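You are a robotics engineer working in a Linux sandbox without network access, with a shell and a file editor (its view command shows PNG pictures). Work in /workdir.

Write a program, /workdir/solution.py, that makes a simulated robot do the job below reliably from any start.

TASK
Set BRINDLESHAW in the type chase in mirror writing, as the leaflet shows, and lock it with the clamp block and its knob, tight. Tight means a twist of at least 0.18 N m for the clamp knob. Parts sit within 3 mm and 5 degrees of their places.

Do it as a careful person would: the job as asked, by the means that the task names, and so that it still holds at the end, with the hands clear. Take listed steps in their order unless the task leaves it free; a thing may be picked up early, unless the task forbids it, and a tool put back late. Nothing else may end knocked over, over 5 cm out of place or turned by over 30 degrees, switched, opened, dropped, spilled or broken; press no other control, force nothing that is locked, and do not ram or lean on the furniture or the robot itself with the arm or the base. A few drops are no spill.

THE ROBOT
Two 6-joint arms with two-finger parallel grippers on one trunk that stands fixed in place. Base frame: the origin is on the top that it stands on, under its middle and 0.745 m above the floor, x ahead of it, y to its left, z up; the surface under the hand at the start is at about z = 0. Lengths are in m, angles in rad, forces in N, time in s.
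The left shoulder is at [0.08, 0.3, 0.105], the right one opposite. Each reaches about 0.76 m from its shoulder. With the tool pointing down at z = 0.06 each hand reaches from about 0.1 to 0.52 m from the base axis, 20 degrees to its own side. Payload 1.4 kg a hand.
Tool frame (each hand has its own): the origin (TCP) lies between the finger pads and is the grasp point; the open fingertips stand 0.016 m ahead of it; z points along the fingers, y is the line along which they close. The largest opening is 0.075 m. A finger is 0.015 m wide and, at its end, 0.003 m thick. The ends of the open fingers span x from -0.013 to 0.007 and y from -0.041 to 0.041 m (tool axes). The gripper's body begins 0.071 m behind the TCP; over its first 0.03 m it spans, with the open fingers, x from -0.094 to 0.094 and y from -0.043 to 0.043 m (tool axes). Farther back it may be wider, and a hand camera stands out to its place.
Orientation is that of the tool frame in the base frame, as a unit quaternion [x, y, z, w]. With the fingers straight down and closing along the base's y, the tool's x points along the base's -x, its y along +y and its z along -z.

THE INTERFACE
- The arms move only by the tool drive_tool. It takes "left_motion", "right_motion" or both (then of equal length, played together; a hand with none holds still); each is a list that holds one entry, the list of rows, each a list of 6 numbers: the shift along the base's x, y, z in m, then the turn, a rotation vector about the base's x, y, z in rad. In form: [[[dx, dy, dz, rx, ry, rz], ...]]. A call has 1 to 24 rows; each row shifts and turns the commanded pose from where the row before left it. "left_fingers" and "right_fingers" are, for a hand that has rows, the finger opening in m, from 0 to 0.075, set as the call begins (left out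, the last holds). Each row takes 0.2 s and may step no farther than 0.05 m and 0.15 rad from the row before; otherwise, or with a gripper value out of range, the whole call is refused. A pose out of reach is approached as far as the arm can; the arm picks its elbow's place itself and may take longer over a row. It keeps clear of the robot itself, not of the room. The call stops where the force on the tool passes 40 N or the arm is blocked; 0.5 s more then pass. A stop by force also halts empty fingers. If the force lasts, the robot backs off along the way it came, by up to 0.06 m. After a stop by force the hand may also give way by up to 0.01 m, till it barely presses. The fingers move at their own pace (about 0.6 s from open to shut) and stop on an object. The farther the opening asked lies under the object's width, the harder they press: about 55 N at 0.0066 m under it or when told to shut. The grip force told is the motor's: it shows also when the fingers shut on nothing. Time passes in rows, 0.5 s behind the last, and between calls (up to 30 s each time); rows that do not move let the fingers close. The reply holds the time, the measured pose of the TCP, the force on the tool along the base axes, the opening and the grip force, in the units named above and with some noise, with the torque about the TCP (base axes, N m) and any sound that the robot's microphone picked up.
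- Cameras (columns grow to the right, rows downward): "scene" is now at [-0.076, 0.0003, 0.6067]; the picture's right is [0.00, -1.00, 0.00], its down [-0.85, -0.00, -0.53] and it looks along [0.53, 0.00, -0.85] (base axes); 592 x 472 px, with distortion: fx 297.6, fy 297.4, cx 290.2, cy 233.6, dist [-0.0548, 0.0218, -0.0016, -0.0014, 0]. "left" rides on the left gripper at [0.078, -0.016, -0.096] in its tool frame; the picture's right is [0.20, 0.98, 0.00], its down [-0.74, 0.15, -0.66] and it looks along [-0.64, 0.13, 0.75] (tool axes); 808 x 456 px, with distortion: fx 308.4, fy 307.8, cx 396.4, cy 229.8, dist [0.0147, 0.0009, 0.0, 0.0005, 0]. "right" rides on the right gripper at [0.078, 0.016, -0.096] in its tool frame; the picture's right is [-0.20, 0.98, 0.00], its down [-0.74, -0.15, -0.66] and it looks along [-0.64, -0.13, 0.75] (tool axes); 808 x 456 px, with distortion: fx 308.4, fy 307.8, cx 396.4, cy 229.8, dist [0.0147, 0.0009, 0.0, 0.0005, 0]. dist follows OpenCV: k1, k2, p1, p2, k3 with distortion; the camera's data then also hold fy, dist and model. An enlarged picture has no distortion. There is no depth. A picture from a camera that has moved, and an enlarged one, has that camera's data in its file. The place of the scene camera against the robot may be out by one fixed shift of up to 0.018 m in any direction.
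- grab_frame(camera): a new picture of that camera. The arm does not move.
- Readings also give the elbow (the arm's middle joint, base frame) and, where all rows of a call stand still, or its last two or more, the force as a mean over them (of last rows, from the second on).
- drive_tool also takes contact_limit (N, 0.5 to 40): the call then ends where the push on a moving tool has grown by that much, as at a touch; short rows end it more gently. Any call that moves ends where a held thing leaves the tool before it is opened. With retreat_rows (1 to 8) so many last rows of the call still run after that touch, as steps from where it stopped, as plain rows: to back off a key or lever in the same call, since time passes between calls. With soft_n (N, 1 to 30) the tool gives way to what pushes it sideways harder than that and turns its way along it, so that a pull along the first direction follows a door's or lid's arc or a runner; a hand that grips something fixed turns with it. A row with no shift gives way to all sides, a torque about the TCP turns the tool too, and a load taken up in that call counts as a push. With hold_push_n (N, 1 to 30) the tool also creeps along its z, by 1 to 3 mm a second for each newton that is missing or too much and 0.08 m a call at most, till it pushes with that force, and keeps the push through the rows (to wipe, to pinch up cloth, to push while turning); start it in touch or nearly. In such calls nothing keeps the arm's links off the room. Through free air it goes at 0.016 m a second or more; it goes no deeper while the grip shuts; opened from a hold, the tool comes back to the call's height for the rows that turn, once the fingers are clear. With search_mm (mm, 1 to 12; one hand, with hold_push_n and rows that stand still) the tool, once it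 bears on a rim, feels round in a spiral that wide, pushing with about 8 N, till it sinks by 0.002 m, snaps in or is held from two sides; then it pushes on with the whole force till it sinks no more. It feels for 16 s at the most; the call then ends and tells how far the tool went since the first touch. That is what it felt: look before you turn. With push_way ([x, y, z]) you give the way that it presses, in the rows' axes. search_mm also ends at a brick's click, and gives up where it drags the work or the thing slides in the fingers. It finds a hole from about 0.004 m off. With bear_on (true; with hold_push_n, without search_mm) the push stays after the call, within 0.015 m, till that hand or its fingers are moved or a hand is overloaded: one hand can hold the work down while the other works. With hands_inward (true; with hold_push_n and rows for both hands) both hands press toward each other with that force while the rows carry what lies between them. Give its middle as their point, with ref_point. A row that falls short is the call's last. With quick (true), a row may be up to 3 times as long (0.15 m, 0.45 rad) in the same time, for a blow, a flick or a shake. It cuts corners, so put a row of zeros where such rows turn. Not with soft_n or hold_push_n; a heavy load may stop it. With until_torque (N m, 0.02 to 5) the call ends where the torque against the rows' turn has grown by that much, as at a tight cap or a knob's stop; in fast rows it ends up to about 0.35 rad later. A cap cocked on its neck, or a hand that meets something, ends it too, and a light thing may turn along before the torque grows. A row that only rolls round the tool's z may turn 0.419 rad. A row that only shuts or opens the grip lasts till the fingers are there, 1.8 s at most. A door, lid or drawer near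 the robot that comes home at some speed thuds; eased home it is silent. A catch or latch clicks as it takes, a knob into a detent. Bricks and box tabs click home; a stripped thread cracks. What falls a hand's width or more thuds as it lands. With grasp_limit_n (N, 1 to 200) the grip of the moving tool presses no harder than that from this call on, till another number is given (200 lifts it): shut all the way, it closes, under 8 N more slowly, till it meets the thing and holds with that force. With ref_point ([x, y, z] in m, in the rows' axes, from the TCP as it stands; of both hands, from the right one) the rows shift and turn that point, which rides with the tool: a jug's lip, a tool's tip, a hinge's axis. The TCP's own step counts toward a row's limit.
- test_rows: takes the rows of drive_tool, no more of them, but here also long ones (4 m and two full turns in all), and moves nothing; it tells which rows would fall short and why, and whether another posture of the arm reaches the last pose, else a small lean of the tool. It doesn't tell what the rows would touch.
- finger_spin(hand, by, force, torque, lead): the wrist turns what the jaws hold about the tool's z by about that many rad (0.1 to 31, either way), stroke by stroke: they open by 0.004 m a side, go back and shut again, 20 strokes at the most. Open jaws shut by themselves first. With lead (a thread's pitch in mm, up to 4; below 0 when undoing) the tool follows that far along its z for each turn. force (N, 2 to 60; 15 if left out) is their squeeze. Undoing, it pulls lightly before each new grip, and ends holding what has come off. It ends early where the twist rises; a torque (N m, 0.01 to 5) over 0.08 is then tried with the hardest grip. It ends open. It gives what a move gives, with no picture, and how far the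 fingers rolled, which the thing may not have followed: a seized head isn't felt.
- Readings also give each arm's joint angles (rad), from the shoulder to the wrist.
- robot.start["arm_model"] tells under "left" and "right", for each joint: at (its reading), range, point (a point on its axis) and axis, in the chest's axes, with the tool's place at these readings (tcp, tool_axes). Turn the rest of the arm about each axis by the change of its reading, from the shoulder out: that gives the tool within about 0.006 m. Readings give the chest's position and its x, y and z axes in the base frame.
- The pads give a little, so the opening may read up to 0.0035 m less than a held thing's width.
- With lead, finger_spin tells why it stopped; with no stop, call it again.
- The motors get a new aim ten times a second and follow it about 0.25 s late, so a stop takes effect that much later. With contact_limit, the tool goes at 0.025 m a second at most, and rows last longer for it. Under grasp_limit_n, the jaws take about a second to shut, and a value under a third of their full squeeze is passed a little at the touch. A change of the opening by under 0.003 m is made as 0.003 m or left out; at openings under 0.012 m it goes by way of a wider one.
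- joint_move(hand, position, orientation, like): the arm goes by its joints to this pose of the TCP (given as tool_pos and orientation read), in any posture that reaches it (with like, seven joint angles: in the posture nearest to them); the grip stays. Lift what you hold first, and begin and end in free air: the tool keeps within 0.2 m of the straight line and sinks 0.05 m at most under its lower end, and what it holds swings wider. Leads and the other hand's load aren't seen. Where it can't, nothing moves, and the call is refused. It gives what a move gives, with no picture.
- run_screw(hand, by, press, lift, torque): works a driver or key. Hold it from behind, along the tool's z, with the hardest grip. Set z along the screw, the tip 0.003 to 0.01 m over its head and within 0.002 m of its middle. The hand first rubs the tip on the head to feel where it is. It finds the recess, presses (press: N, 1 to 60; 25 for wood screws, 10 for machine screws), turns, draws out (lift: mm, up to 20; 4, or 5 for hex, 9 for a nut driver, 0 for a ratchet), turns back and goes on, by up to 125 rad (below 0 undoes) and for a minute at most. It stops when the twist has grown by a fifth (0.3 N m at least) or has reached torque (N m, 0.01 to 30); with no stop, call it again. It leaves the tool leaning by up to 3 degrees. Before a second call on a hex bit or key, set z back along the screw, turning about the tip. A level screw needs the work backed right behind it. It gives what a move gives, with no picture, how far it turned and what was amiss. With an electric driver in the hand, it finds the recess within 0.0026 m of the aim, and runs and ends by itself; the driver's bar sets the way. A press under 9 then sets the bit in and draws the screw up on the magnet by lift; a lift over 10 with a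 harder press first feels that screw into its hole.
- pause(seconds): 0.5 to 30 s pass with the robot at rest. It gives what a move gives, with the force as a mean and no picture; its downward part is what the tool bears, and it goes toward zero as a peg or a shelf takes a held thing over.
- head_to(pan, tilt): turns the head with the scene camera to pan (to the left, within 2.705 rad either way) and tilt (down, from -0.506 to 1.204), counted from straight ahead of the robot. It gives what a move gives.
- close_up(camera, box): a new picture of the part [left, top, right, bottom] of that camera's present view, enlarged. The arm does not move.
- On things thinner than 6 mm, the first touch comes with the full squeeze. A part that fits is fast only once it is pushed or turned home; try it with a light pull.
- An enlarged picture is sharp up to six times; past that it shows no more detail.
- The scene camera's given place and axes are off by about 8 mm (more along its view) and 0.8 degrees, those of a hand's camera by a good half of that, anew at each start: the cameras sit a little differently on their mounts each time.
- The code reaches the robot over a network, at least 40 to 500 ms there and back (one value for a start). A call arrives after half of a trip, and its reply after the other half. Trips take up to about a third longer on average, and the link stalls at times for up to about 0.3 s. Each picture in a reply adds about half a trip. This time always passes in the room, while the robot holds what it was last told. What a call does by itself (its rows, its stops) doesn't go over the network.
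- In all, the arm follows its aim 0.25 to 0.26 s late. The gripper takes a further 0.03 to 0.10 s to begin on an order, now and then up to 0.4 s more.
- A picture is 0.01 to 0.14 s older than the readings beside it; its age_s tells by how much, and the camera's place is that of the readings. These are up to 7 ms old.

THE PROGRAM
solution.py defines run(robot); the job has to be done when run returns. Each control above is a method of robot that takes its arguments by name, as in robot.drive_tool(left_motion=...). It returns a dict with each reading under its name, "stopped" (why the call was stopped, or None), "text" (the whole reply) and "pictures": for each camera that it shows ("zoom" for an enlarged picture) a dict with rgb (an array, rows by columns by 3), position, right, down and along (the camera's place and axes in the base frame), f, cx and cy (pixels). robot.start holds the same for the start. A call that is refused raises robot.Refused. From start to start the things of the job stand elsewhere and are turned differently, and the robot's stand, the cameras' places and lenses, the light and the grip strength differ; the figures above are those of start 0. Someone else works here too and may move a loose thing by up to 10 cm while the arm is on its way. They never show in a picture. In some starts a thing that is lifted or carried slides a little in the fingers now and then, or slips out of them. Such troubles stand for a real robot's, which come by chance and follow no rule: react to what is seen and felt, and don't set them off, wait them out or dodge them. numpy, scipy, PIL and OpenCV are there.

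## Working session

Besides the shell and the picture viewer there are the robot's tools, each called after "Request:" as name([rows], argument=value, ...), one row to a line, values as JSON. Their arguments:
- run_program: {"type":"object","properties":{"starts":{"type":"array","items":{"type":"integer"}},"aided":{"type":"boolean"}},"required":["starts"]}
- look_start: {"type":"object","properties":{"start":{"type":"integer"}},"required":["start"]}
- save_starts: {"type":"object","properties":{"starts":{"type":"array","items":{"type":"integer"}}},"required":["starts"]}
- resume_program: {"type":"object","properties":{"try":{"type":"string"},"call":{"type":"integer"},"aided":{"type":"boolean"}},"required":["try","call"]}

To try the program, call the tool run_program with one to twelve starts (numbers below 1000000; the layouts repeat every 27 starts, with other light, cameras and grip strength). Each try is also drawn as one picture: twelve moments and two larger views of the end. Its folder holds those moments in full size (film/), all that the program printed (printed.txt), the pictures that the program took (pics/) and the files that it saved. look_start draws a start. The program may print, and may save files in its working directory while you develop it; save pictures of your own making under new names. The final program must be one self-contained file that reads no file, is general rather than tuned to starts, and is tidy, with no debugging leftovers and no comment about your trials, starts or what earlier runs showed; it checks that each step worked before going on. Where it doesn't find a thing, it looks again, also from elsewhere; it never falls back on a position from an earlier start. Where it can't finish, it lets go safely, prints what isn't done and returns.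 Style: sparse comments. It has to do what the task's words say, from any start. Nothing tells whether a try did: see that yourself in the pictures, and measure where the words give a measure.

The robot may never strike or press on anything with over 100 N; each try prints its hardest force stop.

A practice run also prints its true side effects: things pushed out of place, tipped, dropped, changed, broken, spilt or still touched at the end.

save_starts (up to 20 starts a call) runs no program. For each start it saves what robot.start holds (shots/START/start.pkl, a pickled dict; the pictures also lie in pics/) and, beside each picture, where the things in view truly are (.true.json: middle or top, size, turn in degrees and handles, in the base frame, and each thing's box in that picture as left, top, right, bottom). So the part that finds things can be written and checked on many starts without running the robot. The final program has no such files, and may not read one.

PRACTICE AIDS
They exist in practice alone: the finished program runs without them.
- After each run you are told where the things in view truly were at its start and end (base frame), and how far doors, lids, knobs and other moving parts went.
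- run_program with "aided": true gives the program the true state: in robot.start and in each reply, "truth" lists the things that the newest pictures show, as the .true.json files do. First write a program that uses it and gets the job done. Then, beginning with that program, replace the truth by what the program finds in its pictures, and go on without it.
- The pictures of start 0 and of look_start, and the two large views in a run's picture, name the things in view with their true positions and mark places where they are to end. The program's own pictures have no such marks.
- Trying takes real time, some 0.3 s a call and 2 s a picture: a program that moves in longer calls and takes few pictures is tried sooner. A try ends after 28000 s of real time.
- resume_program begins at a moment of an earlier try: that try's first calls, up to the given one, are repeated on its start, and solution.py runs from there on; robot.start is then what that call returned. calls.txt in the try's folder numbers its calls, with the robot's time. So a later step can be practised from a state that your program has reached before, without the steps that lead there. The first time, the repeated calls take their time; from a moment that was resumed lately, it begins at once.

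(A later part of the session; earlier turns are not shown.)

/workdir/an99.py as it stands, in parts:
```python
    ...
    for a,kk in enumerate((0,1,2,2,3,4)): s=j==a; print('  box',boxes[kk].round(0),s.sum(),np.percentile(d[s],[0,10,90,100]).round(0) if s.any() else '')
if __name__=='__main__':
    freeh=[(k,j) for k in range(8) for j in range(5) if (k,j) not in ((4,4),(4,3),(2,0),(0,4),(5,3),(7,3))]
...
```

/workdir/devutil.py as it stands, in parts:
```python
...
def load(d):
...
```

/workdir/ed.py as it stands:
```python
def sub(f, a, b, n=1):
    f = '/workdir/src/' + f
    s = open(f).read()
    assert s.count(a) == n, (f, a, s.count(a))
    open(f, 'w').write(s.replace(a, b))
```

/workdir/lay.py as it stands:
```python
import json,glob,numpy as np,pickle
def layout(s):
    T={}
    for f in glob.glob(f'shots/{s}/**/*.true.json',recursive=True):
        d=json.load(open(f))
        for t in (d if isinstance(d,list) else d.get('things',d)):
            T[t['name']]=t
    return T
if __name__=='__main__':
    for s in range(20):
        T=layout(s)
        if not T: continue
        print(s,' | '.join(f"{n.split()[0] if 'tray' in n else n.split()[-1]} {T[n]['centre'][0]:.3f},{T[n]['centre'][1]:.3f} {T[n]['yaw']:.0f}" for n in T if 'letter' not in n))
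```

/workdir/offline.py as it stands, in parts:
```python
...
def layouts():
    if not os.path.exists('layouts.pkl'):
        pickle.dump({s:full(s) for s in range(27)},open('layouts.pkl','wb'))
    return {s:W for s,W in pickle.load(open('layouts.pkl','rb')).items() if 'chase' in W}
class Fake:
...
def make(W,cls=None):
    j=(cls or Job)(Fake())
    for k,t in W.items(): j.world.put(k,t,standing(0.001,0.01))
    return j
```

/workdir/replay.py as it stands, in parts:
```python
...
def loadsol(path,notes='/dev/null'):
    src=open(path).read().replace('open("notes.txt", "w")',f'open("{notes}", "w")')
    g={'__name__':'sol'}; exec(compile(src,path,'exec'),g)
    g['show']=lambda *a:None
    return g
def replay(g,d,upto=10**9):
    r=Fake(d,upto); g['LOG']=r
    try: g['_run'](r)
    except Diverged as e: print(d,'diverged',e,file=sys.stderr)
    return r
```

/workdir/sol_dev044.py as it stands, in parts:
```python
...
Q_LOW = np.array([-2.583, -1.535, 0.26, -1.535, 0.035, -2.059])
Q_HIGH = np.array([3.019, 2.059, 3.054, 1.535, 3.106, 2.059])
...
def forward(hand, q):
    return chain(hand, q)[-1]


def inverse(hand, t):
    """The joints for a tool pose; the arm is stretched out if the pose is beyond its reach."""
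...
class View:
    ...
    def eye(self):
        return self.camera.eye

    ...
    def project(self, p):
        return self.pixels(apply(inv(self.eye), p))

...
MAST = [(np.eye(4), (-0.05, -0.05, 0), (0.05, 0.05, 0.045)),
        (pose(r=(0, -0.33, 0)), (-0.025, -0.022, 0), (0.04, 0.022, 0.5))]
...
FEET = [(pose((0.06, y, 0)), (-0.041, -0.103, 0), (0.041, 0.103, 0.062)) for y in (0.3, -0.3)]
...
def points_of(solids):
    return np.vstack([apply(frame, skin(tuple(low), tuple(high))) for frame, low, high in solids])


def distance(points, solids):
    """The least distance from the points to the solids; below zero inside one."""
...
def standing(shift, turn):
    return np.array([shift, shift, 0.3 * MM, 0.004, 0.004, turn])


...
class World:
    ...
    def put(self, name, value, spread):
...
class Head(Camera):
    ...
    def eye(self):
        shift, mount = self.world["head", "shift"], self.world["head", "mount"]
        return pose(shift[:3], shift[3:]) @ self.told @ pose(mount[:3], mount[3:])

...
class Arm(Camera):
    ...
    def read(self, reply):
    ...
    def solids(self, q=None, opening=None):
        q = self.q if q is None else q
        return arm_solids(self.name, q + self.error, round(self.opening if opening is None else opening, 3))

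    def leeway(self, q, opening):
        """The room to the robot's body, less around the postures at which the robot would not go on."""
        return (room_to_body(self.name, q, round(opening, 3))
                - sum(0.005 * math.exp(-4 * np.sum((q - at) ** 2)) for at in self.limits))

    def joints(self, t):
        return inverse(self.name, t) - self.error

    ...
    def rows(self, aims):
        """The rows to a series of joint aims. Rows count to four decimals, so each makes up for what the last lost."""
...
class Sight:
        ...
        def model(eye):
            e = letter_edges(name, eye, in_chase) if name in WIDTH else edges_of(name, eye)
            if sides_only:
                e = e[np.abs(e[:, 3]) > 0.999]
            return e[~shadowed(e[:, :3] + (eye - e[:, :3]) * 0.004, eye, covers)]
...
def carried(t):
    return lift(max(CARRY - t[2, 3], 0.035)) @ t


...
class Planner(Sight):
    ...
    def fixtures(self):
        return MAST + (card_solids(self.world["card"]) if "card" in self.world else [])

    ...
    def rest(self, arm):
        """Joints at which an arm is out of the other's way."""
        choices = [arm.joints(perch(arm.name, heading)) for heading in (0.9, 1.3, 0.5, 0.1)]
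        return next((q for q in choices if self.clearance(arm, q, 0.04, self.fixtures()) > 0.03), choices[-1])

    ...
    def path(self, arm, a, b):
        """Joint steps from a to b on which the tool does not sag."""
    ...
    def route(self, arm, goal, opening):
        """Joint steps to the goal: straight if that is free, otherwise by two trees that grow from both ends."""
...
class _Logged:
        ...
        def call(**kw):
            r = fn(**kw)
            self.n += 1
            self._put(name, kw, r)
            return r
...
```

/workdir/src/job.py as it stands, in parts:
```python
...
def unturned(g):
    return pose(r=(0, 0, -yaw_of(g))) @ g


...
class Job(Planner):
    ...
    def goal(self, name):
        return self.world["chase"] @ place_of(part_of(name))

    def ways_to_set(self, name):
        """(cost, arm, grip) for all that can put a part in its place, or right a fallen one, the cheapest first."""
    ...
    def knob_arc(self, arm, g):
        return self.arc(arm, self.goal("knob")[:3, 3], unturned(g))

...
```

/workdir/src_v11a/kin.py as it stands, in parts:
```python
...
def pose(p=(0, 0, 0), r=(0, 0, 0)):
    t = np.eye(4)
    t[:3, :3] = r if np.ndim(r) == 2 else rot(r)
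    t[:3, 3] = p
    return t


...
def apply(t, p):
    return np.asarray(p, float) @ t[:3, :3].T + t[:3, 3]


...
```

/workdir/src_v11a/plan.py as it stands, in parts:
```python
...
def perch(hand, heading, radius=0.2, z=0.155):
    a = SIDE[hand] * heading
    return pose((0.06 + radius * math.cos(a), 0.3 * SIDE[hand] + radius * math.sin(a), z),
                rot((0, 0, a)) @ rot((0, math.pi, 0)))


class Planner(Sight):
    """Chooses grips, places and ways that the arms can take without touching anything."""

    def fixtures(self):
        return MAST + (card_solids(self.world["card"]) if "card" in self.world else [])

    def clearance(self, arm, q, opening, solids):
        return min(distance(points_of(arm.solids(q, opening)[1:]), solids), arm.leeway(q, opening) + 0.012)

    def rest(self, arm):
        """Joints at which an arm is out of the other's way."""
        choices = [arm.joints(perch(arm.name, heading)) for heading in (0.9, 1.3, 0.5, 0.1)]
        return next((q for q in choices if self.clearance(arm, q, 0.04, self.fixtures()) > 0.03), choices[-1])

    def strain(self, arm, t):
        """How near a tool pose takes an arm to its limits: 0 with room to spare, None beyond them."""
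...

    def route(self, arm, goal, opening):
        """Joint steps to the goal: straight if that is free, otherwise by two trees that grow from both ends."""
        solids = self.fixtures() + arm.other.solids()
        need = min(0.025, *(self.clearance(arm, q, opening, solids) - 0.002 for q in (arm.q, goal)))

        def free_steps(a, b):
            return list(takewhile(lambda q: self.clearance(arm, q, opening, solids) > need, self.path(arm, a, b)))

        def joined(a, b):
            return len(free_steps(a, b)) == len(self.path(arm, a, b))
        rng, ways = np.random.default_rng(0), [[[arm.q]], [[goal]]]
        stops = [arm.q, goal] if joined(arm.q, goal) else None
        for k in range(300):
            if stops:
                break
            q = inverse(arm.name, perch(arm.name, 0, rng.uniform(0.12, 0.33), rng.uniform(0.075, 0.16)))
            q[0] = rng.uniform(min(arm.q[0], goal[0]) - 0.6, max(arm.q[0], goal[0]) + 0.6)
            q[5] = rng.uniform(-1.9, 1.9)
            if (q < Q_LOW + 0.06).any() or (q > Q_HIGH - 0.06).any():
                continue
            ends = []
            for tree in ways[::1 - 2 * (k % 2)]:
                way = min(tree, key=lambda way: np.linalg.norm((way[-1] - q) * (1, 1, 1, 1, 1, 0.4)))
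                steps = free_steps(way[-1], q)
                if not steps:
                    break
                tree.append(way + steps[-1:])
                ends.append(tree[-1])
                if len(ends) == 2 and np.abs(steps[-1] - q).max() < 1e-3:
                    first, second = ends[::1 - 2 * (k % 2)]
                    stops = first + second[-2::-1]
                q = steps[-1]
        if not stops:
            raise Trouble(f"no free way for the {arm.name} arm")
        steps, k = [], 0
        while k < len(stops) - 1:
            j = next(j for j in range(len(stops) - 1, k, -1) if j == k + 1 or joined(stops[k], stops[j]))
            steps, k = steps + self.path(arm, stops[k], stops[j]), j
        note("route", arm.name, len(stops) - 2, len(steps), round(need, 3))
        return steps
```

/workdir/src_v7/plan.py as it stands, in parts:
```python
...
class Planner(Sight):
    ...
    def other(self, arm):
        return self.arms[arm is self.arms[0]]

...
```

View /workdir/runs/044_start229/film.png

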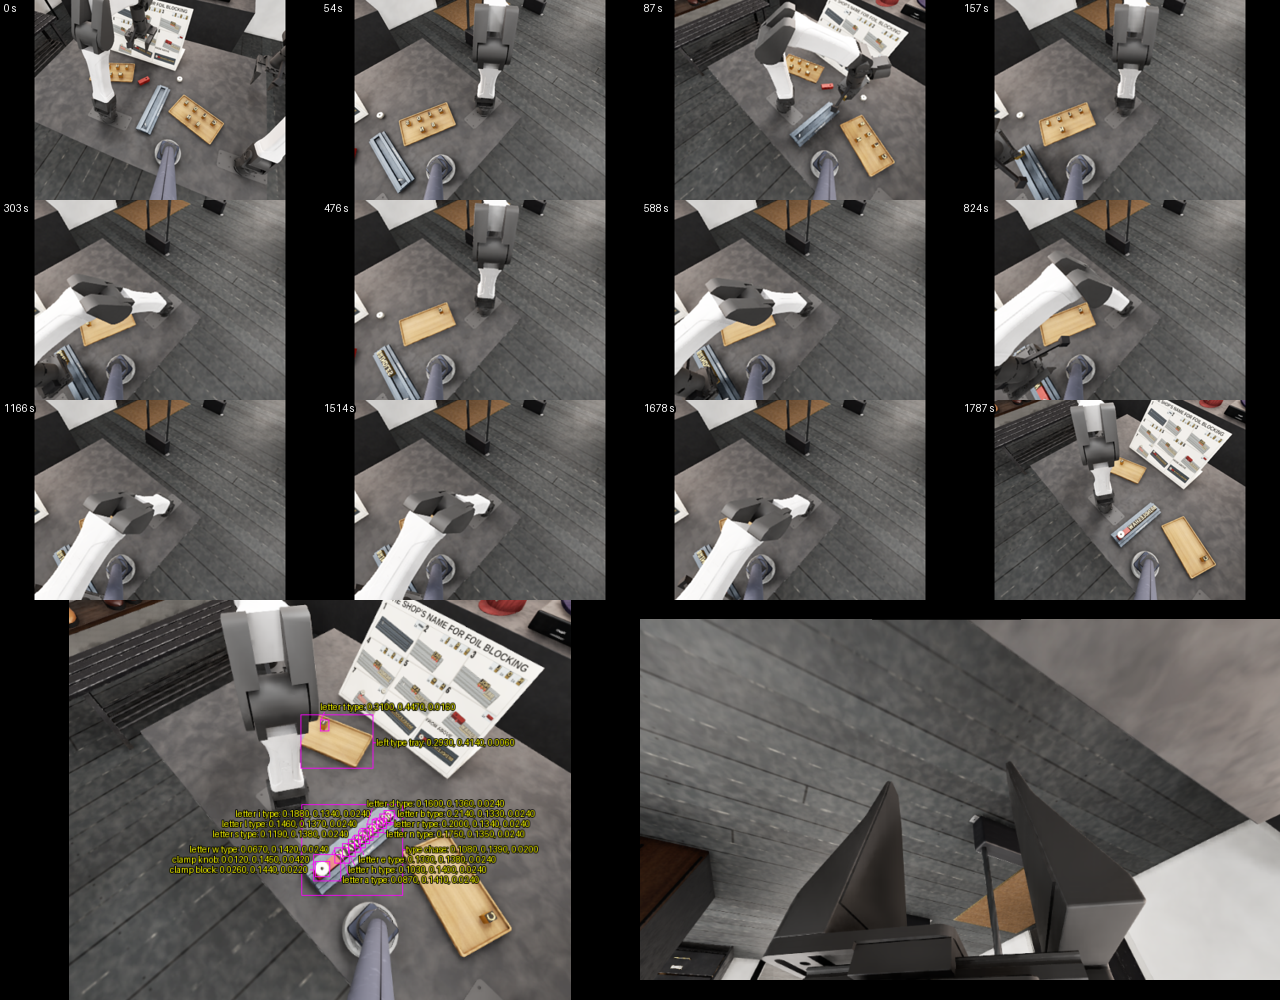

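```bash
cd /workdir && awk '$1>=48 && $1<=62' runs/044_start242/notes.txt | grep -vE "settle" | grep -E "NEW|MOVED|truth| L " | cut -c1-170 | head -60; ls runs/044_start242/fit_0050*; cat replay.py; cat offline.py
```

```text
48    truth block [-12.6   2.0   0.7  -2.5] 
49    truth knob [  1.0 -11.9  -0.5  56.9] 
50 verify right L 0.81 0.76 88 [ 1.4 -0.3  0.7  0.1 -0.0 -2.4]
50 verify right L 0.78 0.75 86 [ 4.6 -0.2 -0.1  0.0  0.1 -7.3]
50 verify right L 0.13 0.16 96 [ 0.7  0.9 -0.2 -0.0  0.0 -4.4]
50 verify right L 0.13 0.13 97 [-0.2  0.3 -0.1 -0.0  0.0  0.1]
50 verify right L 0.15 0.17 96 [ 0.1 -0.4  0.3 -0.0  0.0 -1.7]
50 MOVED 268953 L
50    truth L [-635.0  254.6    0.0  142.1] WRONG
50    truth W [ 2.1  2.1  0.1 -2.1] 
50    truth H [ 3.2  3.3 -0.1 -1.8] 
50    truth R [ 4.5  2.8 -0.1 -1.8] 
54    truth card [14.8 -4.7  0.1 -1.4] 
55    truth chase [-4.3 -3.9  0.0 -2.1] 
59    truth card [19.3  0.2 -0.1 -2.0] 
60    truth chase [-4.2 -3.8 -0.0 -2.2] 
runs/044_start242/fit_0050_H_0.jpg
runs/044_start242/fit_0050_I_0.jpg
runs/044_start242/fit_0050_L_0.jpg
runs/044_start242/fit_0050_R_0.jpg
runs/044_start242/fit_0050_W_0.jpg
"""Replays a logged run through a solution file. usage: from replay import *; g=loadsol(path); replay(g,dir)"""
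import os,sys,pickle,glob,numpy as np
from PIL import Image
class Diverged(BaseException): pass
class Fake:
    class Refused(Exception): pass
    def __init__(s,d,upto=10**9):
        s.d=d; s.calls=[]; s.upto=upto
        import devutil
        s.calls=[c for c in devutil.load(d) if c[1]!='note']
        s.k=0; s.truth={}; s.n=0; s.start=s.full(s.calls[0])
    def full(s,c):
        n,name,a,r=c; r=dict(r)
        for t in r.get('truth') or []: s.truth[t['name']]=t
        pics={}
        for cam,p in r['pictures'].items():
            pics[cam]=dict(p,rgb=p['rgb'])
        r['pictures']=pics
        return r
    def __getattr__(s,name):
        def call(**kw):
            s.k+=1
            if s.k>=len(s.calls) or s.k>s.upto: raise Diverged('end')
            c=s.calls[s.k]
            if c[1]!=name: raise Diverged(f'{s.k}: {name} vs {c[1]}')
            s.n=c[0]
            return s.full(c)
        return call
def loadsol(path,notes='/dev/null'):
    src=open(path).read().replace('open("notes.txt", "w")',f'open("{notes}", "w")')
    g={'__name__':'sol'}; exec(compile(src,path,'exec'),g)
    g['show']=lambda *a:None
    return g
def replay(g,d,upto=10**9):
    r=Fake(d,upto); g['LOG']=r
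    try: g['_run'](r)
    except Diverged as e: print(d,'diverged',e,file=sys.stderr)
    return r
"""Planning without the simulator: ideal arms, true places."""
import pickle,sys,os,time,glob,json
import numpy as np
from lay import layout
np.set_printoptions(precision=3, suppress=True, linewidth=170)
for f in 'kin view track models solids find world sight plan job'.split():
    exec(compile(open(f'src/{f}.py').read(),f'src/{f}.py','exec'))
U=np.array([1e3]*3+[57.3]*3)
VERB=[False]
def note(*a):
    if VERB[0]: print('   ',*a)
def show(*a): pass
def check(*a): pass
GRID={'left':dict(E=(-75,27),T=(-25,27),H=(25,27),R=(75,27),A=(-50,-27),I=(0,-27),W=(50,-27)),'right':dict(S=(-75,27),D=(-25,27),L=(25,27),C=(75,27),N=(-25,-27),B=(25,-27))}
def P(t): return pose((*t['centre'][:2],0),(0,0,math.radians(t['yaw'])))
def merged(s):
    T=layout(s)
    for d in glob.glob('runs/*_start*'):
        if int(d.split('start')[1])%27==s and os.path.exists(d+'/log.pkl'):
            first={}
            with open(d+'/log.pkl','rb') as f:
                while True:
                    try: n,name,args,r=pickle.load(f)
                    except Exception: break
                    if n>70: break
                    for t in r.get('truth') or []: first.setdefault(t['name'],t)
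            for k,t in first.items(): T.setdefault(k,t)
    return T
def full(s):
    T=merged(s); out={}
    for n,k in (('type chase','chase'),('clamp block','block'),('clamp knob','knob'),('leaflet','card')):
        if n in T: out[k]=P(T[n])
    for side,g in GRID.items():
        tr=None
        for c,xy in g.items():
            n=f'letter {c.lower()} type'
            if n in T: tr=P(T[n])@pose((-xy[0]*MM,-xy[1]*MM,0))
        if tr is not None:
            for c,xy in g.items(): out[c]=tr@pose((xy[0]*MM,xy[1]*MM,0.004))
    return out
def layouts():
    if not os.path.exists('layouts.pkl'):
        pickle.dump({s:full(s) for s in range(27)},open('layouts.pkl','wb'))
    return {s:W for s,W in pickle.load(open('layouts.pkl','rb')).items() if 'chase' in W}
class Fake:
    def __init__(s): s.start=pickle.load(open('shots/0/start.pkl','rb'))
def make(W,cls=None):
    j=(cls or Job)(Fake())
    for k,t in W.items(): j.world.put(k,t,standing(0.001,0.01))
    return j
```

```bash
cd /workdir && awk '$1>=50 && $1<=50' runs/044_start242/notes.txt | cut -c1-170; grep -E "NEW L|MOVED [0-9]+ L|truth L|OVERR|NEW T|truth T" runs/044_start242/notes.txt | head -20
```

```text
50 verify right L 0.81 0.76 88 [ 1.4 -0.3  0.7  0.1 -0.0 -2.4]
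50 verify right W 0.74 0.72 119 [ 1.1 -0.0  1.1  0.1  0.2 -2.1]
50 verify right H 0.8 0.75 104 [-0.2  0.3  0.3 -0.0  0.1 -2.0]
50 verify right R 0.82 0.78 107 [-0.4 -0.0  0.2 -0.1  0.1 -2.0]
50 verify right I 0.75 0.72 94 [-0.7 -0.3 -0.1 -0.2  0.0  0.4]
50 verify right L 0.78 0.75 86 [ 4.6 -0.2 -0.1  0.0  0.1 -7.3]
50 verify right I 0.23 0.24 90 [ 0.4  0.4  0.2 -0.0  0.0 -0.7]
50 verify right L 0.13 0.16 96 [ 0.7  0.9 -0.2 -0.0  0.0 -4.4]
50 verify right I 0.28 0.27 92 [ 0.3 -1.2  0.2  0.0  0.0 -0.8]
50 verify right L 0.13 0.13 97 [-0.2  0.3 -0.1 -0.0  0.0  0.1]
50 verify right I 0.21 0.24 90 [ 0.3  0.3  0.3 -0.0  0.0 -1.0]
50 verify right L 0.15 0.17 96 [ 0.1 -0.4  0.3 -0.0  0.0 -1.7]
50 MOVED 268953 L
50    truth L [-635.0  254.6    0.0  142.1] WRONG
50    truth W [ 2.1  2.1  0.1 -2.1] 
50    truth H [ 3.2  3.3 -0.1 -1.8] 
50    truth R [ 4.5  2.8 -0.1 -1.8] 
50 route right 0 23 0.025
9 NEW T
9    truth T [-15.3 -10.6  -0.0   1.1] 
32    truth T [-7.4  7.2  0.1  0.7] 
39 NEW L
39    truth L [-0.8 -6.9 -0.1 -0.8] 
44    truth L [  4.3 -17.8  -0.2  -2.3] 
50 MOVED 268953 L
50    truth L [-635.0  254.6    0.0  142.1] WRONG
68 MOVED 154152 L
68    truth L [ -0.1 -27.0   0.1  -2.6] 
235    truth L [  2.5 -28.9  -0.2  -2.4] 
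237    truth L [  2.3 -28.7  -0.3  -2.4] 
239    truth L [  2.2 -28.7  -0.2  -2.4] 
262    truth L [-3.8 -5.0  0.1 -2.5] 
370    truth T [ 6.2 10.3 -0.5 -2.3] 
```

```bash
cd /workdir && cat > an110.py <<'EOF'
"""Replays a run and shows the L fits of one call."""
import sys
from replay import *
import cv2
g=loadsol('sol_dev044.py','/tmp/notes110.txt')
ims=[]
def show(tag,views,model,t):
    if g['LOG'].n==int(sys.argv[2]) and tag==sys.argv[3]:
        v=views[0]
        im=np.ascontiguousarray(v.rgb[:,:,::-1].astype(np.uint8))
        e=model(g['apply'](g['inv'](t),v.eye[:3,3]))
        for u in v.project(g['apply'](t,e[:,:3])):
            cv2.circle(im,tuple(np.round(u*8).astype(int).tolist()),8,(0,255,0),-1,cv2.LINE_AA,3)
        ims.append(im); print(t[:3,3],np.linalg.norm((v.eye-t)[:3,3]))
g['show']=show
replay(g,sys.argv[1],int(sys.argv[2])+1)
cv2.imwrite('/workdir/v110.png',np.vstack(ims[:2]))
EOF
python3 an110.py runs/044_start242 50 L
```

```text
[0.2125 0.1513 0.0047] 0.44742157761929147
[0.1542 0.1386 0.0039] 0.43166256521689383
[0.2313 0.0601 0.0038] 0.38129371849156535
[ 0.2267  0.0229 -0.0001] 0.35708703436569383
[0.2369 0.0914 0.0043] 0.40536167497836256runs/044_start242 diverged end
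```

View /workdir/v110.png

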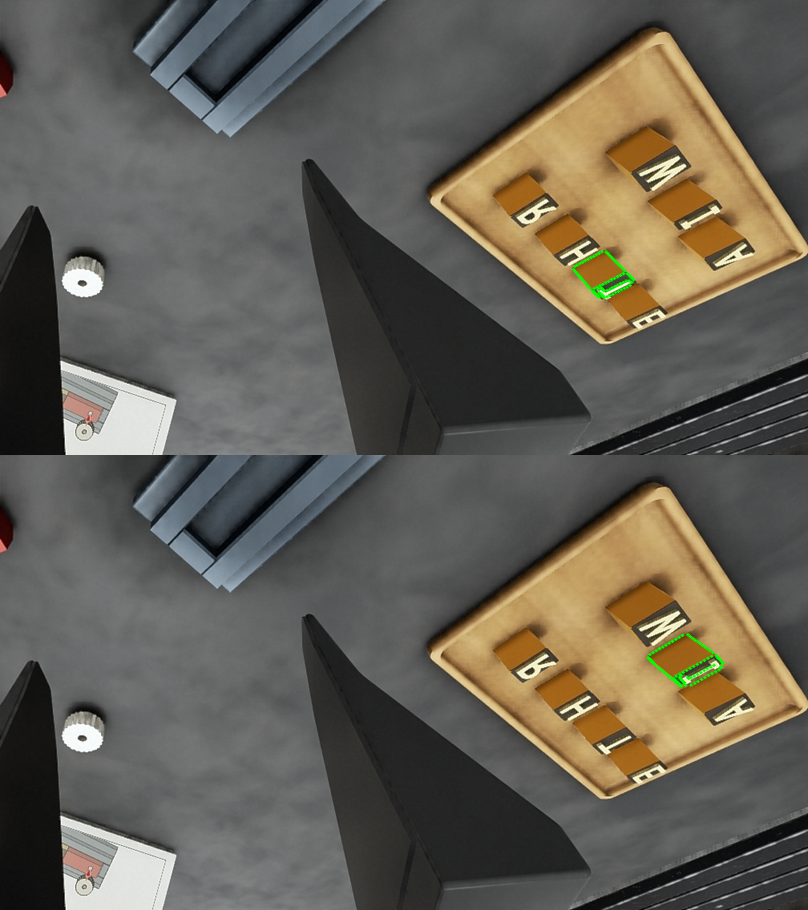

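```bash
cd /workdir && cat src/kin.py && cat > an111.py <<'EOF'
"""Collects hard routes: chase moved toward the mast and the feet; ends at knob, block and letter places."""
exec(open('offline.py').read())
L=layouts()
rng=np.random.default_rng(int(sys.argv[1]))
cases=[]; t0=time.time()
while time.time()-t0<240:
    s=rng.choice(sorted(L)); W=dict(L[s])
    a=rng.uniform(0,2*math.pi); r=rng.uniform(0.03,0.1)
    c=pose((r*math.cos(a),r*math.sin(a),0))@W['chase']
    pts=apply(c,np.array([(x,y,0.01) for x in np.linspace(-0.125,0.125,11) for y in (-0.035,0.035)]))
    d=distance(pts,MAST[:1]+FEET)
    if d<0.015 or d>0.09: continue
    W['chase']=c
    j=make(W)
    for name in ('B','W','block','knob'):
        ways=j.ways_to_set(name)
        if not ways: print(s,name,'no way',round(d,3),c[:2,3],flush=True); continue
        _,arm,g=ways[0]
        if name=='knob':
            g=unturned(g); _,first,last=j.knob_arc(arm,g)
            t=carried(pose(j.goal('knob')[:3,3],(0,0,first)))@g
        else: t=carried(j.goal(name))@g
        arm.other.q=j.rest(arm.other); arm.q=j.rest(arm)
        q=arm.joints(t); t1=time.time()
        try: n=len(j.route(arm,q,0.05 if name=='knob' else 0.04))
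        except Trouble: n=None
        dt=time.time()-t1
        if n is None or dt>0.6:
            print(s,name,arm.name,n,round(dt,1),q,flush=True)
            cases.append((W,arm.name,arm.q.copy(),q,0.05 if name=='knob' else 0.04,n))
pickle.dump(cases,open(f'routes{sys.argv[1]}.pkl','wb'))
EOF
(python3 an111.py 0 > o111a.txt 2>&1 & python3 an111.py 1 > o111b.txt 2>&1; wait); cat o111a.txt o111b.txt | head -80
```

```text
"""Sets BRINDLESHAW in the type chase and locks it with the clamp block and its knob.

Things are found by colour and then fitted by their edges. One belief holds their poses together with the errors of the
arms and the head, and every move is corrected by what the hand's camera sees.
"""
import math
from collections import Counter, namedtuple
from contextlib import suppress
from copy import copy
from functools import lru_cache
from itertools import islice, permutations, takewhile

import cv2
import numpy as np
from numpy.lib.stride_tricks import sliding_window_view
from scipy.ndimage import gaussian_filter1d, maximum_filter1d
from scipy.spatial.transform import Rotation

MM = 0.001
SIDE = {"left": 1.0, "right": -1.0}
SHOULDER_R, SHOULDER_Z = 0.02, 0.105
UPPER, FORE, FORE_BEND, WRIST = 0.264, 0.25224, 0.2402, 0.0739
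TCP_X, TCP_Z = 0.0441, 0.1663
Q_LOW = np.array([-2.583, -1.535, 0.26, -1.535, 0.035, -2.059])
Q_HIGH = np.array([3.019, 2.059, 3.054, 1.535, 3.106, 2.059])


def rot(v):
    return cv2.Rodrigues(np.asarray(v, float))[0]


def rotvec(m):
    return Rotation.from_matrix(m[:3, :3]).as_rotvec()


def pose(p=(0, 0, 0), r=(0, 0, 0)):
    t = np.eye(4)
    t[:3, :3] = r if np.ndim(r) == 2 else rot(r)
    t[:3, 3] = p
    return t


def inv(t):
    return pose(-t[:3, :3].T @ t[:3, 3], t[:3, :3].T)


def apply(t, p):
    return np.asarray(p, float) @ t[:3, :3].T + t[:3, 3]


def chain(hand, q):
    s = SIDE[hand]
    base = pose((0.06, 0.3 * s, SHOULDER_Z), (0, 0, -s * q[0]))
    upper = base @ pose((SHOULDER_R, 0, 0), (0, q[1], 0))
    fore = upper @ pose((0, 0, UPPER), (0, q[2], 0))
    wrist = fore @ pose((-FORE * math.sin(FORE_BEND), 0, FORE * math.cos(FORE_BEND)), (0, q[3], 0))
    swing = wrist @ pose((0, 0, WRIST), (-s * (q[4] - math.pi / 2), 0, 0))
    roll = swing @ pose(r=(0, 0, -s * q[5]))
    return base, upper, fore, wrist, swing, roll, roll @ pose((TCP_X, 0, TCP_Z))


def forward(hand, q):
    return chain(hand, q)[-1]


def inverse(hand, t):
    """The joints for a tool pose; the arm is stretched out if the pose is beyond its reach."""
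    s = SIDE[hand]
    w = apply(t, (-TCP_X, 0, -TCP_Z)) - (0.06, 0.3 * s, SHOULDER_Z)
    heading = math.atan2(w[1], w[0])
    m = rot((0, 0, -heading)) @ t[:3, :3]
    pitch = math.atan2(m[0, 2], m[2, 2]) % (2 * math.pi)
    swing = -math.asin(np.clip(m[1, 2], -1, 1))
    roll = math.atan2(m[1, 0], m[1, 1])
    r = math.hypot(w[0], w[1]) - SHOULDER_R - WRIST * math.sin(pitch)
    z = w[2] - WRIST * math.cos(pitch)
    c = np.clip((r * r + z * z - UPPER ** 2 - FORE ** 2) / (2 * UPPER * FORE), -1, 1)
    bend = math.acos(c)
    lift = math.atan2(r, z) - math.atan2(FORE * math.sin(bend), UPPER + FORE * c)
    elbow = bend + FORE_BEND
    return np.array([-s * heading, lift, elbow, pitch - lift - elbow, math.pi / 2 - s * swing, -s * roll])
26 knob right 96 3.5 [ 2.435 -0.354  2.318  1.12   1.853 -1.589]
13 knob left 76 3.5 [ 2.276 -0.167  2.182  1.179  1.835 -1.208]
```

```bash
cd /workdir && cat > an112.py <<'EOF'
"""Replays a run and keeps the routes that failed or were long."""
import sys,copy,time
from replay import *
g=loadsol('sol_dev044.py')
P=g['Planner']; route=P.route; cases=[]
def spy(self,arm,goal,opening):
    t0=time.time()
    c=dict(W={k:v.copy() for k,v in self.world.value.items()},arm=arm.name,q=arm.q.copy(),goal=goal.copy(),opening=opening,oq=arm.other.q.copy(),oo=arm.other.opening,limits=list(arm.limits))
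    try:
        r=route(self,arm,goal,opening)
    except g['Trouble']:
        print(g['LOG'].n,'fail',arm.q,goal,round(time.time()-t0,1),flush=True); cases.append(c); raise
    if time.time()-t0>1: print(g['LOG'].n,'slow',len(r),arm.q,goal,round(time.time()-t0,1),flush=True); cases.append(c)
    return r
P.route=spy
replay(g,sys.argv[1],int(sys.argv[2]))
pickle.dump(cases,open('routes_%s.pkl'%sys.argv[1].split('start')[1],'wb'))
EOF
(timeout 560 python3 an112.py runs/044_start229 720 > o112a.txt 2>&1 & timeout 560 python3 an112.py runs/044_start242 900 > o112b.txt 2>&1; wait); cat o112a.txt o112b.txt
```

```text
607 fail [0.8728 0.7753 0.9048 1.219  1.7903 0.6714] [1.7025 0.6664 1.0154 1.2697 1.8278 0.8692] 2.6
609 fail [0.871  0.791  0.7902 1.3174 1.7898 0.6696] [1.7022 0.6663 1.0153 1.2698 1.8277 0.8692] 2.5
633 fail [ 1.0854  0.7884  0.8816  1.1836  1.4257 -0.5675] [1.7032 0.6662 1.0027 1.2816 1.826  0.8749] 2.8
635 fail [ 1.0848  0.8135  0.7536  1.2884  1.425  -0.5682] [1.7029 0.6662 1.0027 1.2814 1.8264 0.8747] 3.0
653 fail [1.1071 0.792  0.8778 1.1913 1.7422 0.4817] [1.7003 0.6667 1.0164 1.27   1.8219 0.8744] 2.7
655 fail [1.1062 0.8143 0.7506 1.2964 1.7421 0.4833] [1.7003 0.6668 1.0165 1.27   1.8217 0.8745] 3.2
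676 fail [1.1082 0.786  0.9072 1.1747 1.7334 0.4596] [1.7016 0.6645 1.0228 1.262  1.827  0.875 ] 3.2
678 fail [1.1067 0.8093 0.7639 1.2987 1.7313 0.4567] [1.7015 0.6646 1.0229 1.262  1.8268 0.875 ] 2.8
runs/044_start229 diverged end
511 fail [ 2.2365 -0.2449  2.1719  1.2007  1.8031 -1.2897] [-0.8517 -0.1123  1.7907  1.3853  1.5444  0.0102] 4.3
513 fail [ 2.2371 -0.2433  2.1679  1.2032  1.8032 -1.289 ] [-0.8517 -0.1122  1.791   1.3854  1.5443  0.0102] 3.7
515 fail [ 2.238  -0.2434  2.1662  1.2034  1.8041 -1.2883] [-0.8516 -0.1121  1.7913  1.3855  1.5442  0.0101] 3.6
517 fail [ 2.24   -0.2464  2.1658  1.204   1.806  -1.2847] [-0.8516 -0.1121  1.7916  1.3856  1.5441  0.0101] 3.4
519 slow 95 [ 2.235  -0.2484  2.1645  1.2035  1.8051 -1.2882] [-0.8516 -0.112   1.7918  1.3857  1.544   0.0101] 1.0
BRINDLESHAW is set and the knob is tight.
```

```bash
cd /workdir && cat > an113.py <<'EOF'
exec(open('offline.py').read())
def setup(c):
    j=Job(Fake())
    for k,v in c['W'].items():
        if isinstance(k,str): j.world.put(k,v,standing(0.001,0.01))
        else: j.world.value[k]=v
    arm=[a for a in j.arms if a.name==c['arm']][0]
    arm.q=c['q']; arm.other.q=c['oq']; arm.other.opening=c['oo']; arm.limits=c['limits']
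    return j,arm
if __name__=='__main__':
  for f in ('routes_229.pkl','routes_242.pkl'):
    c=pickle.load(open(f,'rb'))[0]
    j,arm=setup(c); op=c['opening']
    print(f,op,forward(arm.name,c['q'])[:3,3],forward(arm.name,c['goal'])[:3,3])
    for q in [arm.q]+j.path(arm,arm.q,c['goal']):
        P=points_of(arm.solids(q,op)[1:])
        print(q,forward(arm.name,q)[:3,3],'mast %.0f other %.0f card %.0f leeway %.0f'%tuple(1e3*x for x in (distance(P,MAST),distance(P,arm.other.solids()),distance(P,j.fixtures()[2:]),arm.leeway(q,op))))
EOF
python3 an113.py
```

```text
routes_229.pkl 0.04 [0.375 0.061 0.083] [0.01  0.149 0.101]
[0.873 0.775 0.905 1.219 1.79  0.671] [0.375 0.061 0.083] mast 181 other 258 card 64 leeway 206
[0.942 0.766 0.914 1.223 1.793 0.688] [0.348 0.08  0.085] mast 178 other 229 card 87 leeway 187
[1.011 0.757 0.923 1.227 1.797 0.704] [0.32  0.097 0.086] mast 173 other 201 card 108 leeway 162
[1.08  0.748 0.932 1.232 1.8   0.721] [0.291 0.112 0.088] mast 163 other 175 card 130 leeway 141
[1.149 0.739 0.942 1.236 1.803 0.737] [0.261 0.125 0.089] mast 147 other 153 card 156 leeway 124
[1.219 0.73  0.951 1.24  1.806 0.754] [0.23  0.136 0.091] mast 129 other 134 card 183 leeway 114
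[1.288 0.721 0.96  1.244 1.809 0.77 ] [0.199 0.144 0.092] mast 115 other 112 card 211 leeway 92
[1.357 0.712 0.969 1.249 1.812 0.787] [0.168 0.151 0.094] mast 101 other 78 card 239 leeway 66
[1.426 0.703 0.979 1.253 1.815 0.803] [0.136 0.155 0.095] mast 79 other 46 card 267 leeway 41
[1.495 0.694 0.988 1.257 1.818 0.82 ] [0.104 0.156 0.096] mast 57 other 15 card 295 leeway 32
[1.564 0.685 0.997 1.261 1.822 0.836] [0.073 0.156 0.098] mast 38 other 6 card 323 leeway 31
[1.633 0.675 1.006 1.265 1.825 0.853] [0.041 0.153 0.099] mast 25 other 2 card 351 leeway 27
[1.703 0.666 1.015 1.27  1.828 0.869] [0.01  0.149 0.101] mast 18 other 21 card 379 leeway 28
routes_242.pkl 0.04 [ 0.001 -0.096  0.106] [ 0.205 -0.459  0.158]
[ 2.237 -0.245  2.172  1.201  1.803 -1.29 ] [ 0.001 -0.096  0.106] mast 19 other 290 card 400 leeway 39
[ 2.168 -0.242  2.163  1.205  1.797 -1.261] [ 0.014 -0.093  0.107] mast 9 other 293 card 399 leeway 22
[ 2.099 -0.239  2.154  1.21   1.792 -1.232] [ 0.027 -0.091  0.108] mast -0 other 288 card 399 leeway 10
[ 2.031 -0.236  2.145  1.214  1.786 -1.203] [ 0.04  -0.089  0.109] mast 2 other 273 card 398 leeway 1
[ 1.962 -0.233  2.137  1.219  1.78  -1.174] [ 0.053 -0.089  0.11 ] mast -3 other 259 card 398 leeway 1
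[ 1.893 -0.23   2.128  1.223  1.774 -1.145] [ 0.067 -0.089  0.111] mast -3 other 248 card 398 leeway 1
[ 1.825 -0.228  2.119  1.228  1.769 -1.116] [ 0.08  -0.091  0.112] mast 8 other 239 card 385 leeway 2
[ 1.756 -0.225  2.11   1.232  1.763 -1.087] [ 0.092 -0.093  0.114] mast 27 other 232 card 373 leeway 19
[ 1.687 -0.222  2.101  1.237  1.757 -1.059] [ 0.105 -0.096  0.115] mast 47 other 229 card 362 leeway 34
[ 1.619 -0.219  2.092  1.242  1.751 -1.03 ] [ 0.117 -0.099  0.116] mast 64 other 230 card 352 leeway 48
[ 1.55  -0.216  2.083  1.246  1.746 -1.001] [ 0.13  -0.103  0.117] mast 77 other 228 card 343 leeway 61
[ 1.482 -0.213  2.074  1.251  1.74  -0.972] [ 0.141 -0.108  0.118] mast 87 other 226 card 335 leeway 73
[ 1.413 -0.21   2.065  1.255  1.734 -0.943] [ 0.153 -0.114  0.119] mast 95 other 228 card 328 leeway 83
[ 1.344 -0.207  2.056  1.26   1.728 -0.914] [ 0.164 -0.12   0.12 ] mast 104 other 233 card 319 leeway 91
[ 1.276 -0.204  2.048  1.264  1.723 -0.885] [ 0.174 -0.127  0.121] mast 114 other 241 card 309 leeway 95
[ 1.207 -0.201  2.039  1.269  1.717 -0.856] [ 0.184 -0.135  0.123] mast 126 other 252 card 300 leeway 97
[ 1.138 -0.198  2.03   1.273  1.711 -0.827] [ 0.194 -0.143  0.124] mast 139 other 266 card 292 leeway 101
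[ 1.07  -0.195  2.021  1.278  1.705 -0.799] [ 0.203 -0.151  0.125] mast 150 other 282 card 285 leeway 105
[ 1.001 -0.192  2.012  1.282  1.7   -0.77 ] [ 0.211 -0.16   0.126] mast 159 other 299 card 279 leeway 102
[ 0.933 -0.189  2.003  1.286  1.694 -0.741] [ 0.219 -0.169  0.127] mast 170 other 318 card 273 leeway 99
[ 0.864 -0.186  1.995  1.291  1.688 -0.712] [ 0.226 -0.179  0.128] mast 180 other 338 card 267 leeway 95
[ 0.795 -0.183  1.986  1.295  1.682 -0.683] [ 0.233 -0.189  0.129] mast 192 other 358 card 260 leeway 91
[ 0.727 -0.18   1.977  1.3    1.677 -0.654] [ 0.239 -0.2    0.131] mast 198 other 374 card 250 leeway 88
[ 0.658 -0.177  1.968  1.304  1.671 -0.625] [ 0.245 -0.211  0.132] mast 199 other 387 card 242 leeway 85
[ 0.589 -0.174  1.96   1.308  1.665 -0.596] [ 0.25  -0.222  0.133] mast 202 other 402 card 235 leeway 81
[ 0.521 -0.171  1.951  1.312  1.659 -0.568] [ 0.254 -0.233  0.134] mast 204 other 418 card 229 leeway 78
[ 0.452 -0.168  1.943  1.316  1.654 -0.539] [ 0.258 -0.244  0.135] mast 207 other 434 card 224 leeway 75
[ 0.384 -0.165  1.934  1.321  1.648 -0.51 ] [ 0.261 -0.256  0.136] mast 211 other 452 card 220 leeway 73
[ 0.315 -0.162  1.925  1.325  1.642 -0.481] [ 0.263 -0.268  0.137] mast 214 other 465 card 215 leeway 70
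[ 0.246 -0.159  1.917  1.329  1.636 -0.452] [ 0.265 -0.28   0.139] mast 216 other 471 card 211 leeway 68
[ 0.178 -0.156  1.909  1.333  1.631 -0.423] [ 0.266 -0.291  0.14 ] mast 218 other 474 card 208 leeway 66
[ 0.109 -0.153  1.9    1.337  1.625 -0.394] [ 0.266 -0.303  0.141] mast 218 other 475 card 207 leeway 64
[ 0.04  -0.15   1.892  1.34   1.619 -0.365] [ 0.266 -0.315  0.142] mast 217 other 476 card 208 leeway 63
[-0.028 -0.147  1.884  1.344  1.613 -0.336] [ 0.265 -0.327  0.143] mast 216 other 475 card 210 leeway 62
[-0.097 -0.144  1.876  1.348  1.608 -0.308] [ 0.264 -0.339  0.145] mast 215 other 472 card 213 leeway 62
[-0.165 -0.141  1.868  1.352  1.602 -0.279] [ 0.261 -0.351  0.146] mast 215 other 468 card 216 leeway 62
[-0.234 -0.138  1.86   1.355  1.596 -0.25 ] [ 0.259 -0.363  0.147] mast 215 other 464 card 218 leeway 62
[-0.303 -0.135  1.852  1.359  1.59  -0.221] [ 0.255 -0.374  0.148] mast 215 other 462 card 221 leeway 63
[-0.371 -0.133  1.844  1.362  1.585 -0.192] [ 0.251 -0.386  0.149] mast 215 other 459 card 226 leeway 64
[-0.44  -0.13   1.836  1.366  1.579 -0.163] [ 0.246 -0.397  0.151] mast 215 other 457 card 229 leeway 65
[-0.509 -0.127  1.828  1.369  1.573 -0.134] [ 0.241 -0.408  0.152] mast 216 other 456 card 233 leeway 67
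[-0.577 -0.124  1.821  1.373  1.567 -0.105] [ 0.235 -0.419  0.153] mast 217 other 455 card 238 leeway 69
[-0.646 -0.121  1.813  1.376  1.562 -0.076] [ 0.229 -0.429  0.154] mast 218 other 454 card 245 leeway 71
[-0.714 -0.118  1.805  1.379  1.556 -0.048] [ 0.221 -0.439  0.155] mast 219 other 455 card 255 leeway 71
[-0.783 -0.115  1.798  1.382  1.55  -0.019] [ 0.214 -0.449  0.157] mast 221 other 455 card 267 leeway 72
[-0.852 -0.112  1.791  1.385  1.544  0.01 ] [ 0.205 -0.459  0.158] mast 222 other 456 card 278 leeway 73
```

```bash
cd /workdir && cat > p202.py <<'EOF'
from ed import sub
sub('plan.py', '''    def route(self, arm, goal, opening):
''', '''    def waypoints(self, arm, goal):
        """Random joints with the tool high and pointing down, in turn near an end of a way and anywhere between."""
        for k in range(1500):
            if k % 3:
                spread = self.rng.uniform(0.05, 0.4) * np.array([1, 0.5, 0.7, 0.7, 0.7, 2])
                q = self.rng.normal((arm.q, goal)[k % 3 - 1], spread)
            else:
                q = inverse(arm.name, perch(arm.name, 0, *self.rng.uniform((0.12, 0.085), (0.4, 0.16))))
                q[0] = self.rng.uniform(min(arm.q[0], goal[0]) - 0.6, max(arm.q[0], goal[0]) + 0.6)
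                q[5] = self.rng.uniform(-1.9, 1.9)
            t = forward(arm.name, q + arm.error)
            if (Q_LOW + 0.06 < q).all() and (q < Q_HIGH - 0.06).all() and t[2, 3] > 0.08 and t[2, 2] < -0.85:
                yield q

    def route(self, arm, goal, opening):
''')
sub('plan.py', '''        rng, ways = np.random.default_rng(0), [[[arm.q]], [[goal]]]
        stops = [arm.q, goal] if joined(arm.q, goal) else None
        for k in range(300):
            if stops:
                break
            q = inverse(arm.name, perch(arm.name, 0, rng.uniform(0.12, 0.33), rng.uniform(0.075, 0.16)))
            q[0] = rng.uniform(min(arm.q[0], goal[0]) - 0.6, max(arm.q[0], goal[0]) + 0.6)
            q[5] = rng.uniform(-1.9, 1.9)
            if (q < Q_LOW + 0.06).any() or (q > Q_HIGH - 0.06).any():
                continue
            ends = []
''', '''        ways, stops = [[[arm.q]], [[goal]]], [arm.q, goal] if joined(arm.q, goal) else None
        for k, q in enumerate(takewhile(lambda _: not stops, self.waypoints(arm, goal))):
            ends = []
''')
sub('plan.py', '''without touching anything."""

''', '''without touching anything."""

    def __init__(self, robot):
        super().__init__(robot)
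        self.rng = np.random.default_rng(0)

''')
EOF
python3 p202.py && cat > an114.py <<'EOF'
exec(open('an113.py').read().split("if __name__")[0])
for f,k in (('routes_229.pkl',0),('routes_229.pkl',3),('routes_229.pkl',6),('routes_242.pkl',0),('routes_242.pkl',3)):
    c=pickle.load(open(f,'rb'))[k]
    j,arm=setup(c); out=[]
    for n in range(8):
        t0=time.time()
        try:
            r=j.route(arm,c['goal'],c['opening']); T=[forward(arm.name,q+arm.error) for q in r]
            r='%d z%.0f t%.0f'%(len(r),1e3*min(t[2,3] for t in T),max(math.degrees(math.acos(-t[2,2])) for t in T))
        except Trouble: r='FAIL'
        out.append('%s (%.1fs)'%(r,time.time()-t0))
    print(f,k,*out,sep='; ',flush=True)
EOF
python3 an114.py
```

```text
routes_229.pkl; 0; 20 z81 t17 (1.0s); 18 z86 t17 (1.4s); 15 z79 t17 (0.6s); 44 z89 t25 (0.9s); 18 z80 t17 (1.7s); 36 z88 t17 (2.3s); 31 z88 t23 (1.8s); 22 z83 t17 (1.7s)
routes_229.pkl; 3; 36 z99 t17 (1.7s); 59 z88 t17 (2.0s); 30 z89 t17 (1.3s); 43 z99 t17 (0.2s); 32 z97 t17 (1.9s); 55 z95 t17 (1.5s); 53 z99 t18 (0.6s); 47 z98 t26 (3.7s)
routes_229.pkl; 6; 19 z75 t17 (0.8s); 39 z77 t18 (0.6s); 24 z76 t19 (1.3s); 18 z76 t17 (1.1s); 28 z75 t19 (2.2s); 26 z79 t17 (0.4s); 36 z80 t18 (2.1s); 40 z78 t17 (1.6s)Traceback (most recent call last):
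  File "/workdir/an114.py", line 9, in <module>
    r='%d z%.0f t%.0f'%(len(r),1e3*min(t[2,3] for t in T),max(math.degrees(math.acos(-t[2,2])) for t in T))
                                                          ~~~^^^^^^^^^^^^^^^^^^^^^^^^^^^^^^^^^^^^^^^^^^^^^
  File "/workdir/an114.py", line 9, in <genexpr>
    r='%d z%.0f t%.0f'%(len(r),1e3*min(t[2,3] for t in T),max(math.degrees(math.acos(-t[2,2])) for t in T))
                                                                           ~~~~~~~~~^^^^^^^^^
ValueError: math domain error
```

```bash
cd /workdir && sed -i 's/math.acos(-t\[2,2\])/math.acos(min(1,-t[2,2]))/; s/(.routes_229.pkl.,0),(.routes_229.pkl.,3),(.routes_229.pkl.,6),//' an114.py && sed -i 's/range(8)/range(16)/' an114.py && python3 an114.py
```

```text
routes_242.pkl; 0; 45 z99 t14 (0.9s); 53 z113 t20 (3.7s); 94 z102 t15 (2.5s); 61 z113 t27 (0.8s); 45 z107 t12 (3.1s); 46 z82 t18 (4.9s); 49 z113 t12 (1.6s); 59 z97 t23 (1.8s); 49 z89 t14 (0.6s); 51 z101 t31 (0.6s); 51 z116 t20 (1.9s); 51 z105 t29 (6.1s); 50 z106 t15 (2.0s); 46 z107 t13 (0.4s); 58 z120 t11 (1.1s); 47 z92 t16 (2.2s)
routes_242.pkl; 3; 45 z92 t24 (1.5s); 48 z108 t15 (1.0s); 46 z127 t20 (6.6s); 45 z110 t14 (1.2s); 49 z108 t21 (1.2s); 45 z120 t15 (0.4s); 55 z110 t31 (1.7s); 55 z110 t20 (0.7s); 51 z115 t13 (0.7s); 63 z85 t15 (0.5s); 54 z107 t23 (1.8s); 48 z87 t18 (1.5s); 55 z96 t15 (2.4s); 45 z106 t13 (1.4s); 47 z108 t26 (0.6s); 52 z114 t27 (2.1s)
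```

```bash
cd /workdir && cat > p203.py <<'EOF'
from ed import sub
sub('plan.py', '''        need = min(0.025, *(self.clearance(arm, q, opening, solids) - 0.002 for q in (arm.q, goal)))

        def free_steps(a, b):
            return list(takewhile(lambda q: self.clearance(arm, q, opening, solids) > need, self.path(arm, a, b)))
''', '''        rooms = [(end, self.clearance(arm, end, opening, solids) - 0.002) for end in (arm.q, goal)]

        def free(q):
            """Less room will do near an end of the way that has less."""
            need = min(0.025, *(room + 0.01 * max(np.abs(q - end).max() - 0.5, 0) for end, room in rooms))
            return self.clearance(arm, q, opening, solids) > need

        def free_steps(a, b):
            return list(takewhile(free, self.path(arm, a, b)))
''')
sub('plan.py', 'len(steps), round(need, 3))', 'len(steps), [round(r, 3) for _, r in rooms].__repr__())')
EOF
python3 p203.py && sed -e "s/if time.time()-t0>1: print.*/cases.append(c)/" -e "s/'routes_%s.pkl'/'allroutes_%s.pkl'/" an112.py > an115.py && (for s in 239 242; do timeout 280 python3 an115.py runs/044_start$s 2000; done > o115a.txt 2>&1 & for s in 245 221 231; do timeout 190 python3 an115.py runs/044_start$s 2000; done > o115b.txt 2>&1; wait); ls allroutes*; python3 an114.py
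```

```text
allroutes_221.pkl
allroutes_231.pkl
allroutes_239.pkl
allroutes_242.pkl
allroutes_245.pkl
routes_242.pkl; 0; 45 z99 t14 (1.0s); 53 z113 t20 (3.2s); 48 z111 t12 (3.2s); 47 z106 t19 (2.8s); 48 z107 t14 (1.1s); 45 z118 t15 (4.6s); 55 z110 t19 (0.5s); 68 z109 t17 (0.8s); 69 z108 t16 (0.6s); 55 z108 t20 (1.8s); 63 z105 t28 (3.1s); 53 z107 t15 (0.9s); 45 z114 t31 (2.2s); 84 z106 t15 (3.3s); 51 z111 t13 (2.9s); 76 z99 t24 (1.4s)
routes_242.pkl; 3; 45 z107 t14 (2.5s); 46 z121 t22 (1.0s); 50 z87 t14 (0.8s); 52 z107 t15 (0.3s); 48 z113 t12 (2.7s); 46 z94 t21 (3.2s); 46 z104 t30 (0.9s); 64 z104 t29 (1.5s); 69 z108 t15 (1.1s); 47 z110 t18 (1.4s); 62 z109 t28 (2.8s); 59 z108 t17 (1.2s); 57 z112 t26 (1.5s); 45 z117 t31 (1.4s); 57 z116 t13 (2.8s); 53 z110 t15 (0.3s)
```

```bash
cd /workdir && cat > an116.py <<'EOF'
exec(open('an113.py').read().split("if __name__")[0])
for f in sys.argv[1:]:
    n=det=0; rows=[]
    for c in pickle.load(open(f,'rb')):
        j,arm=setup(c); t0=time.time(); n+=1
        straight=len(j.path(arm,arm.q,c['goal']))
        try: r=j.route(arm,c['goal'],c['opening'])
        except Trouble: print(f,'FAIL',c['q'],c['goal']); continue
        dt=time.time()-t0
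        if dt>0.35 or len(r)!=straight:
            T=[forward(arm.name,q+arm.error) for q in r]
            card=min(distance(points_of(arm.solids(q,c['opening'])[1:]),j.fixtures()[2:]) for q in r)
            rows.append('%d/%d z%.0f-%.0f c%.0f (%.1fs)'%(len(r),straight,1e3*min(t[2,3] for t in T),1e3*max(t[2,3] for t in T),card*1e3,dt))
    print(f,n,*rows,sep='; ',flush=True)
EOF
(python3 an116.py allroutes_239.pkl allroutes_242.pkl routes_229.pkl > o116a.txt 2>&1 & python3 an116.py allroutes_245.pkl allroutes_221.pkl allroutes_231.pkl > o116b.txt 2>&1; wait); cat o116a.txt o116b.txt
```

```text
allroutes_239.pkl; 61; 56/33 z80-111 c110 (0.4s); 69/36 z82-112 c87 (0.2s); 29/8 z83-122 c197 (0.1s); 59/42 z80-124 c263 (0.2s)
allroutes_242.pkl; 48; 34/32 z84-128 c307 (0.4s); 37/18 z79-106 c141 (0.2s); 24/23 z79-116 c123 (0.5s); 45/45 z99-155 c221 (0.7s); 45/45 z100-155 c221 (0.8s); 49/45 z108-155 c227 (1.2s); 45/45 z107-155 c220 (2.7s); 48/45 z122-175 c217 (0.9s)
routes_229.pkl; 8; 20/12 z81-100 c89 (0.7s); 41/12 z97-150 c81 (0.9s); 32/21 z81-126 c142 (0.9s); 36/21 z99-117 c133 (1.1s); 22/9 z80-98 c147 (0.7s); 17/9 z95-123 c161 (0.9s); 19/9 z75-101 c147 (0.9s); 22/9 z88-99 c156 (0.6s)
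allroutes_245.pkl; 67
allroutes_221.pkl; 43; 56/35 z77-111 c139 (0.5s)
allroutes_231.pkl; 57
```

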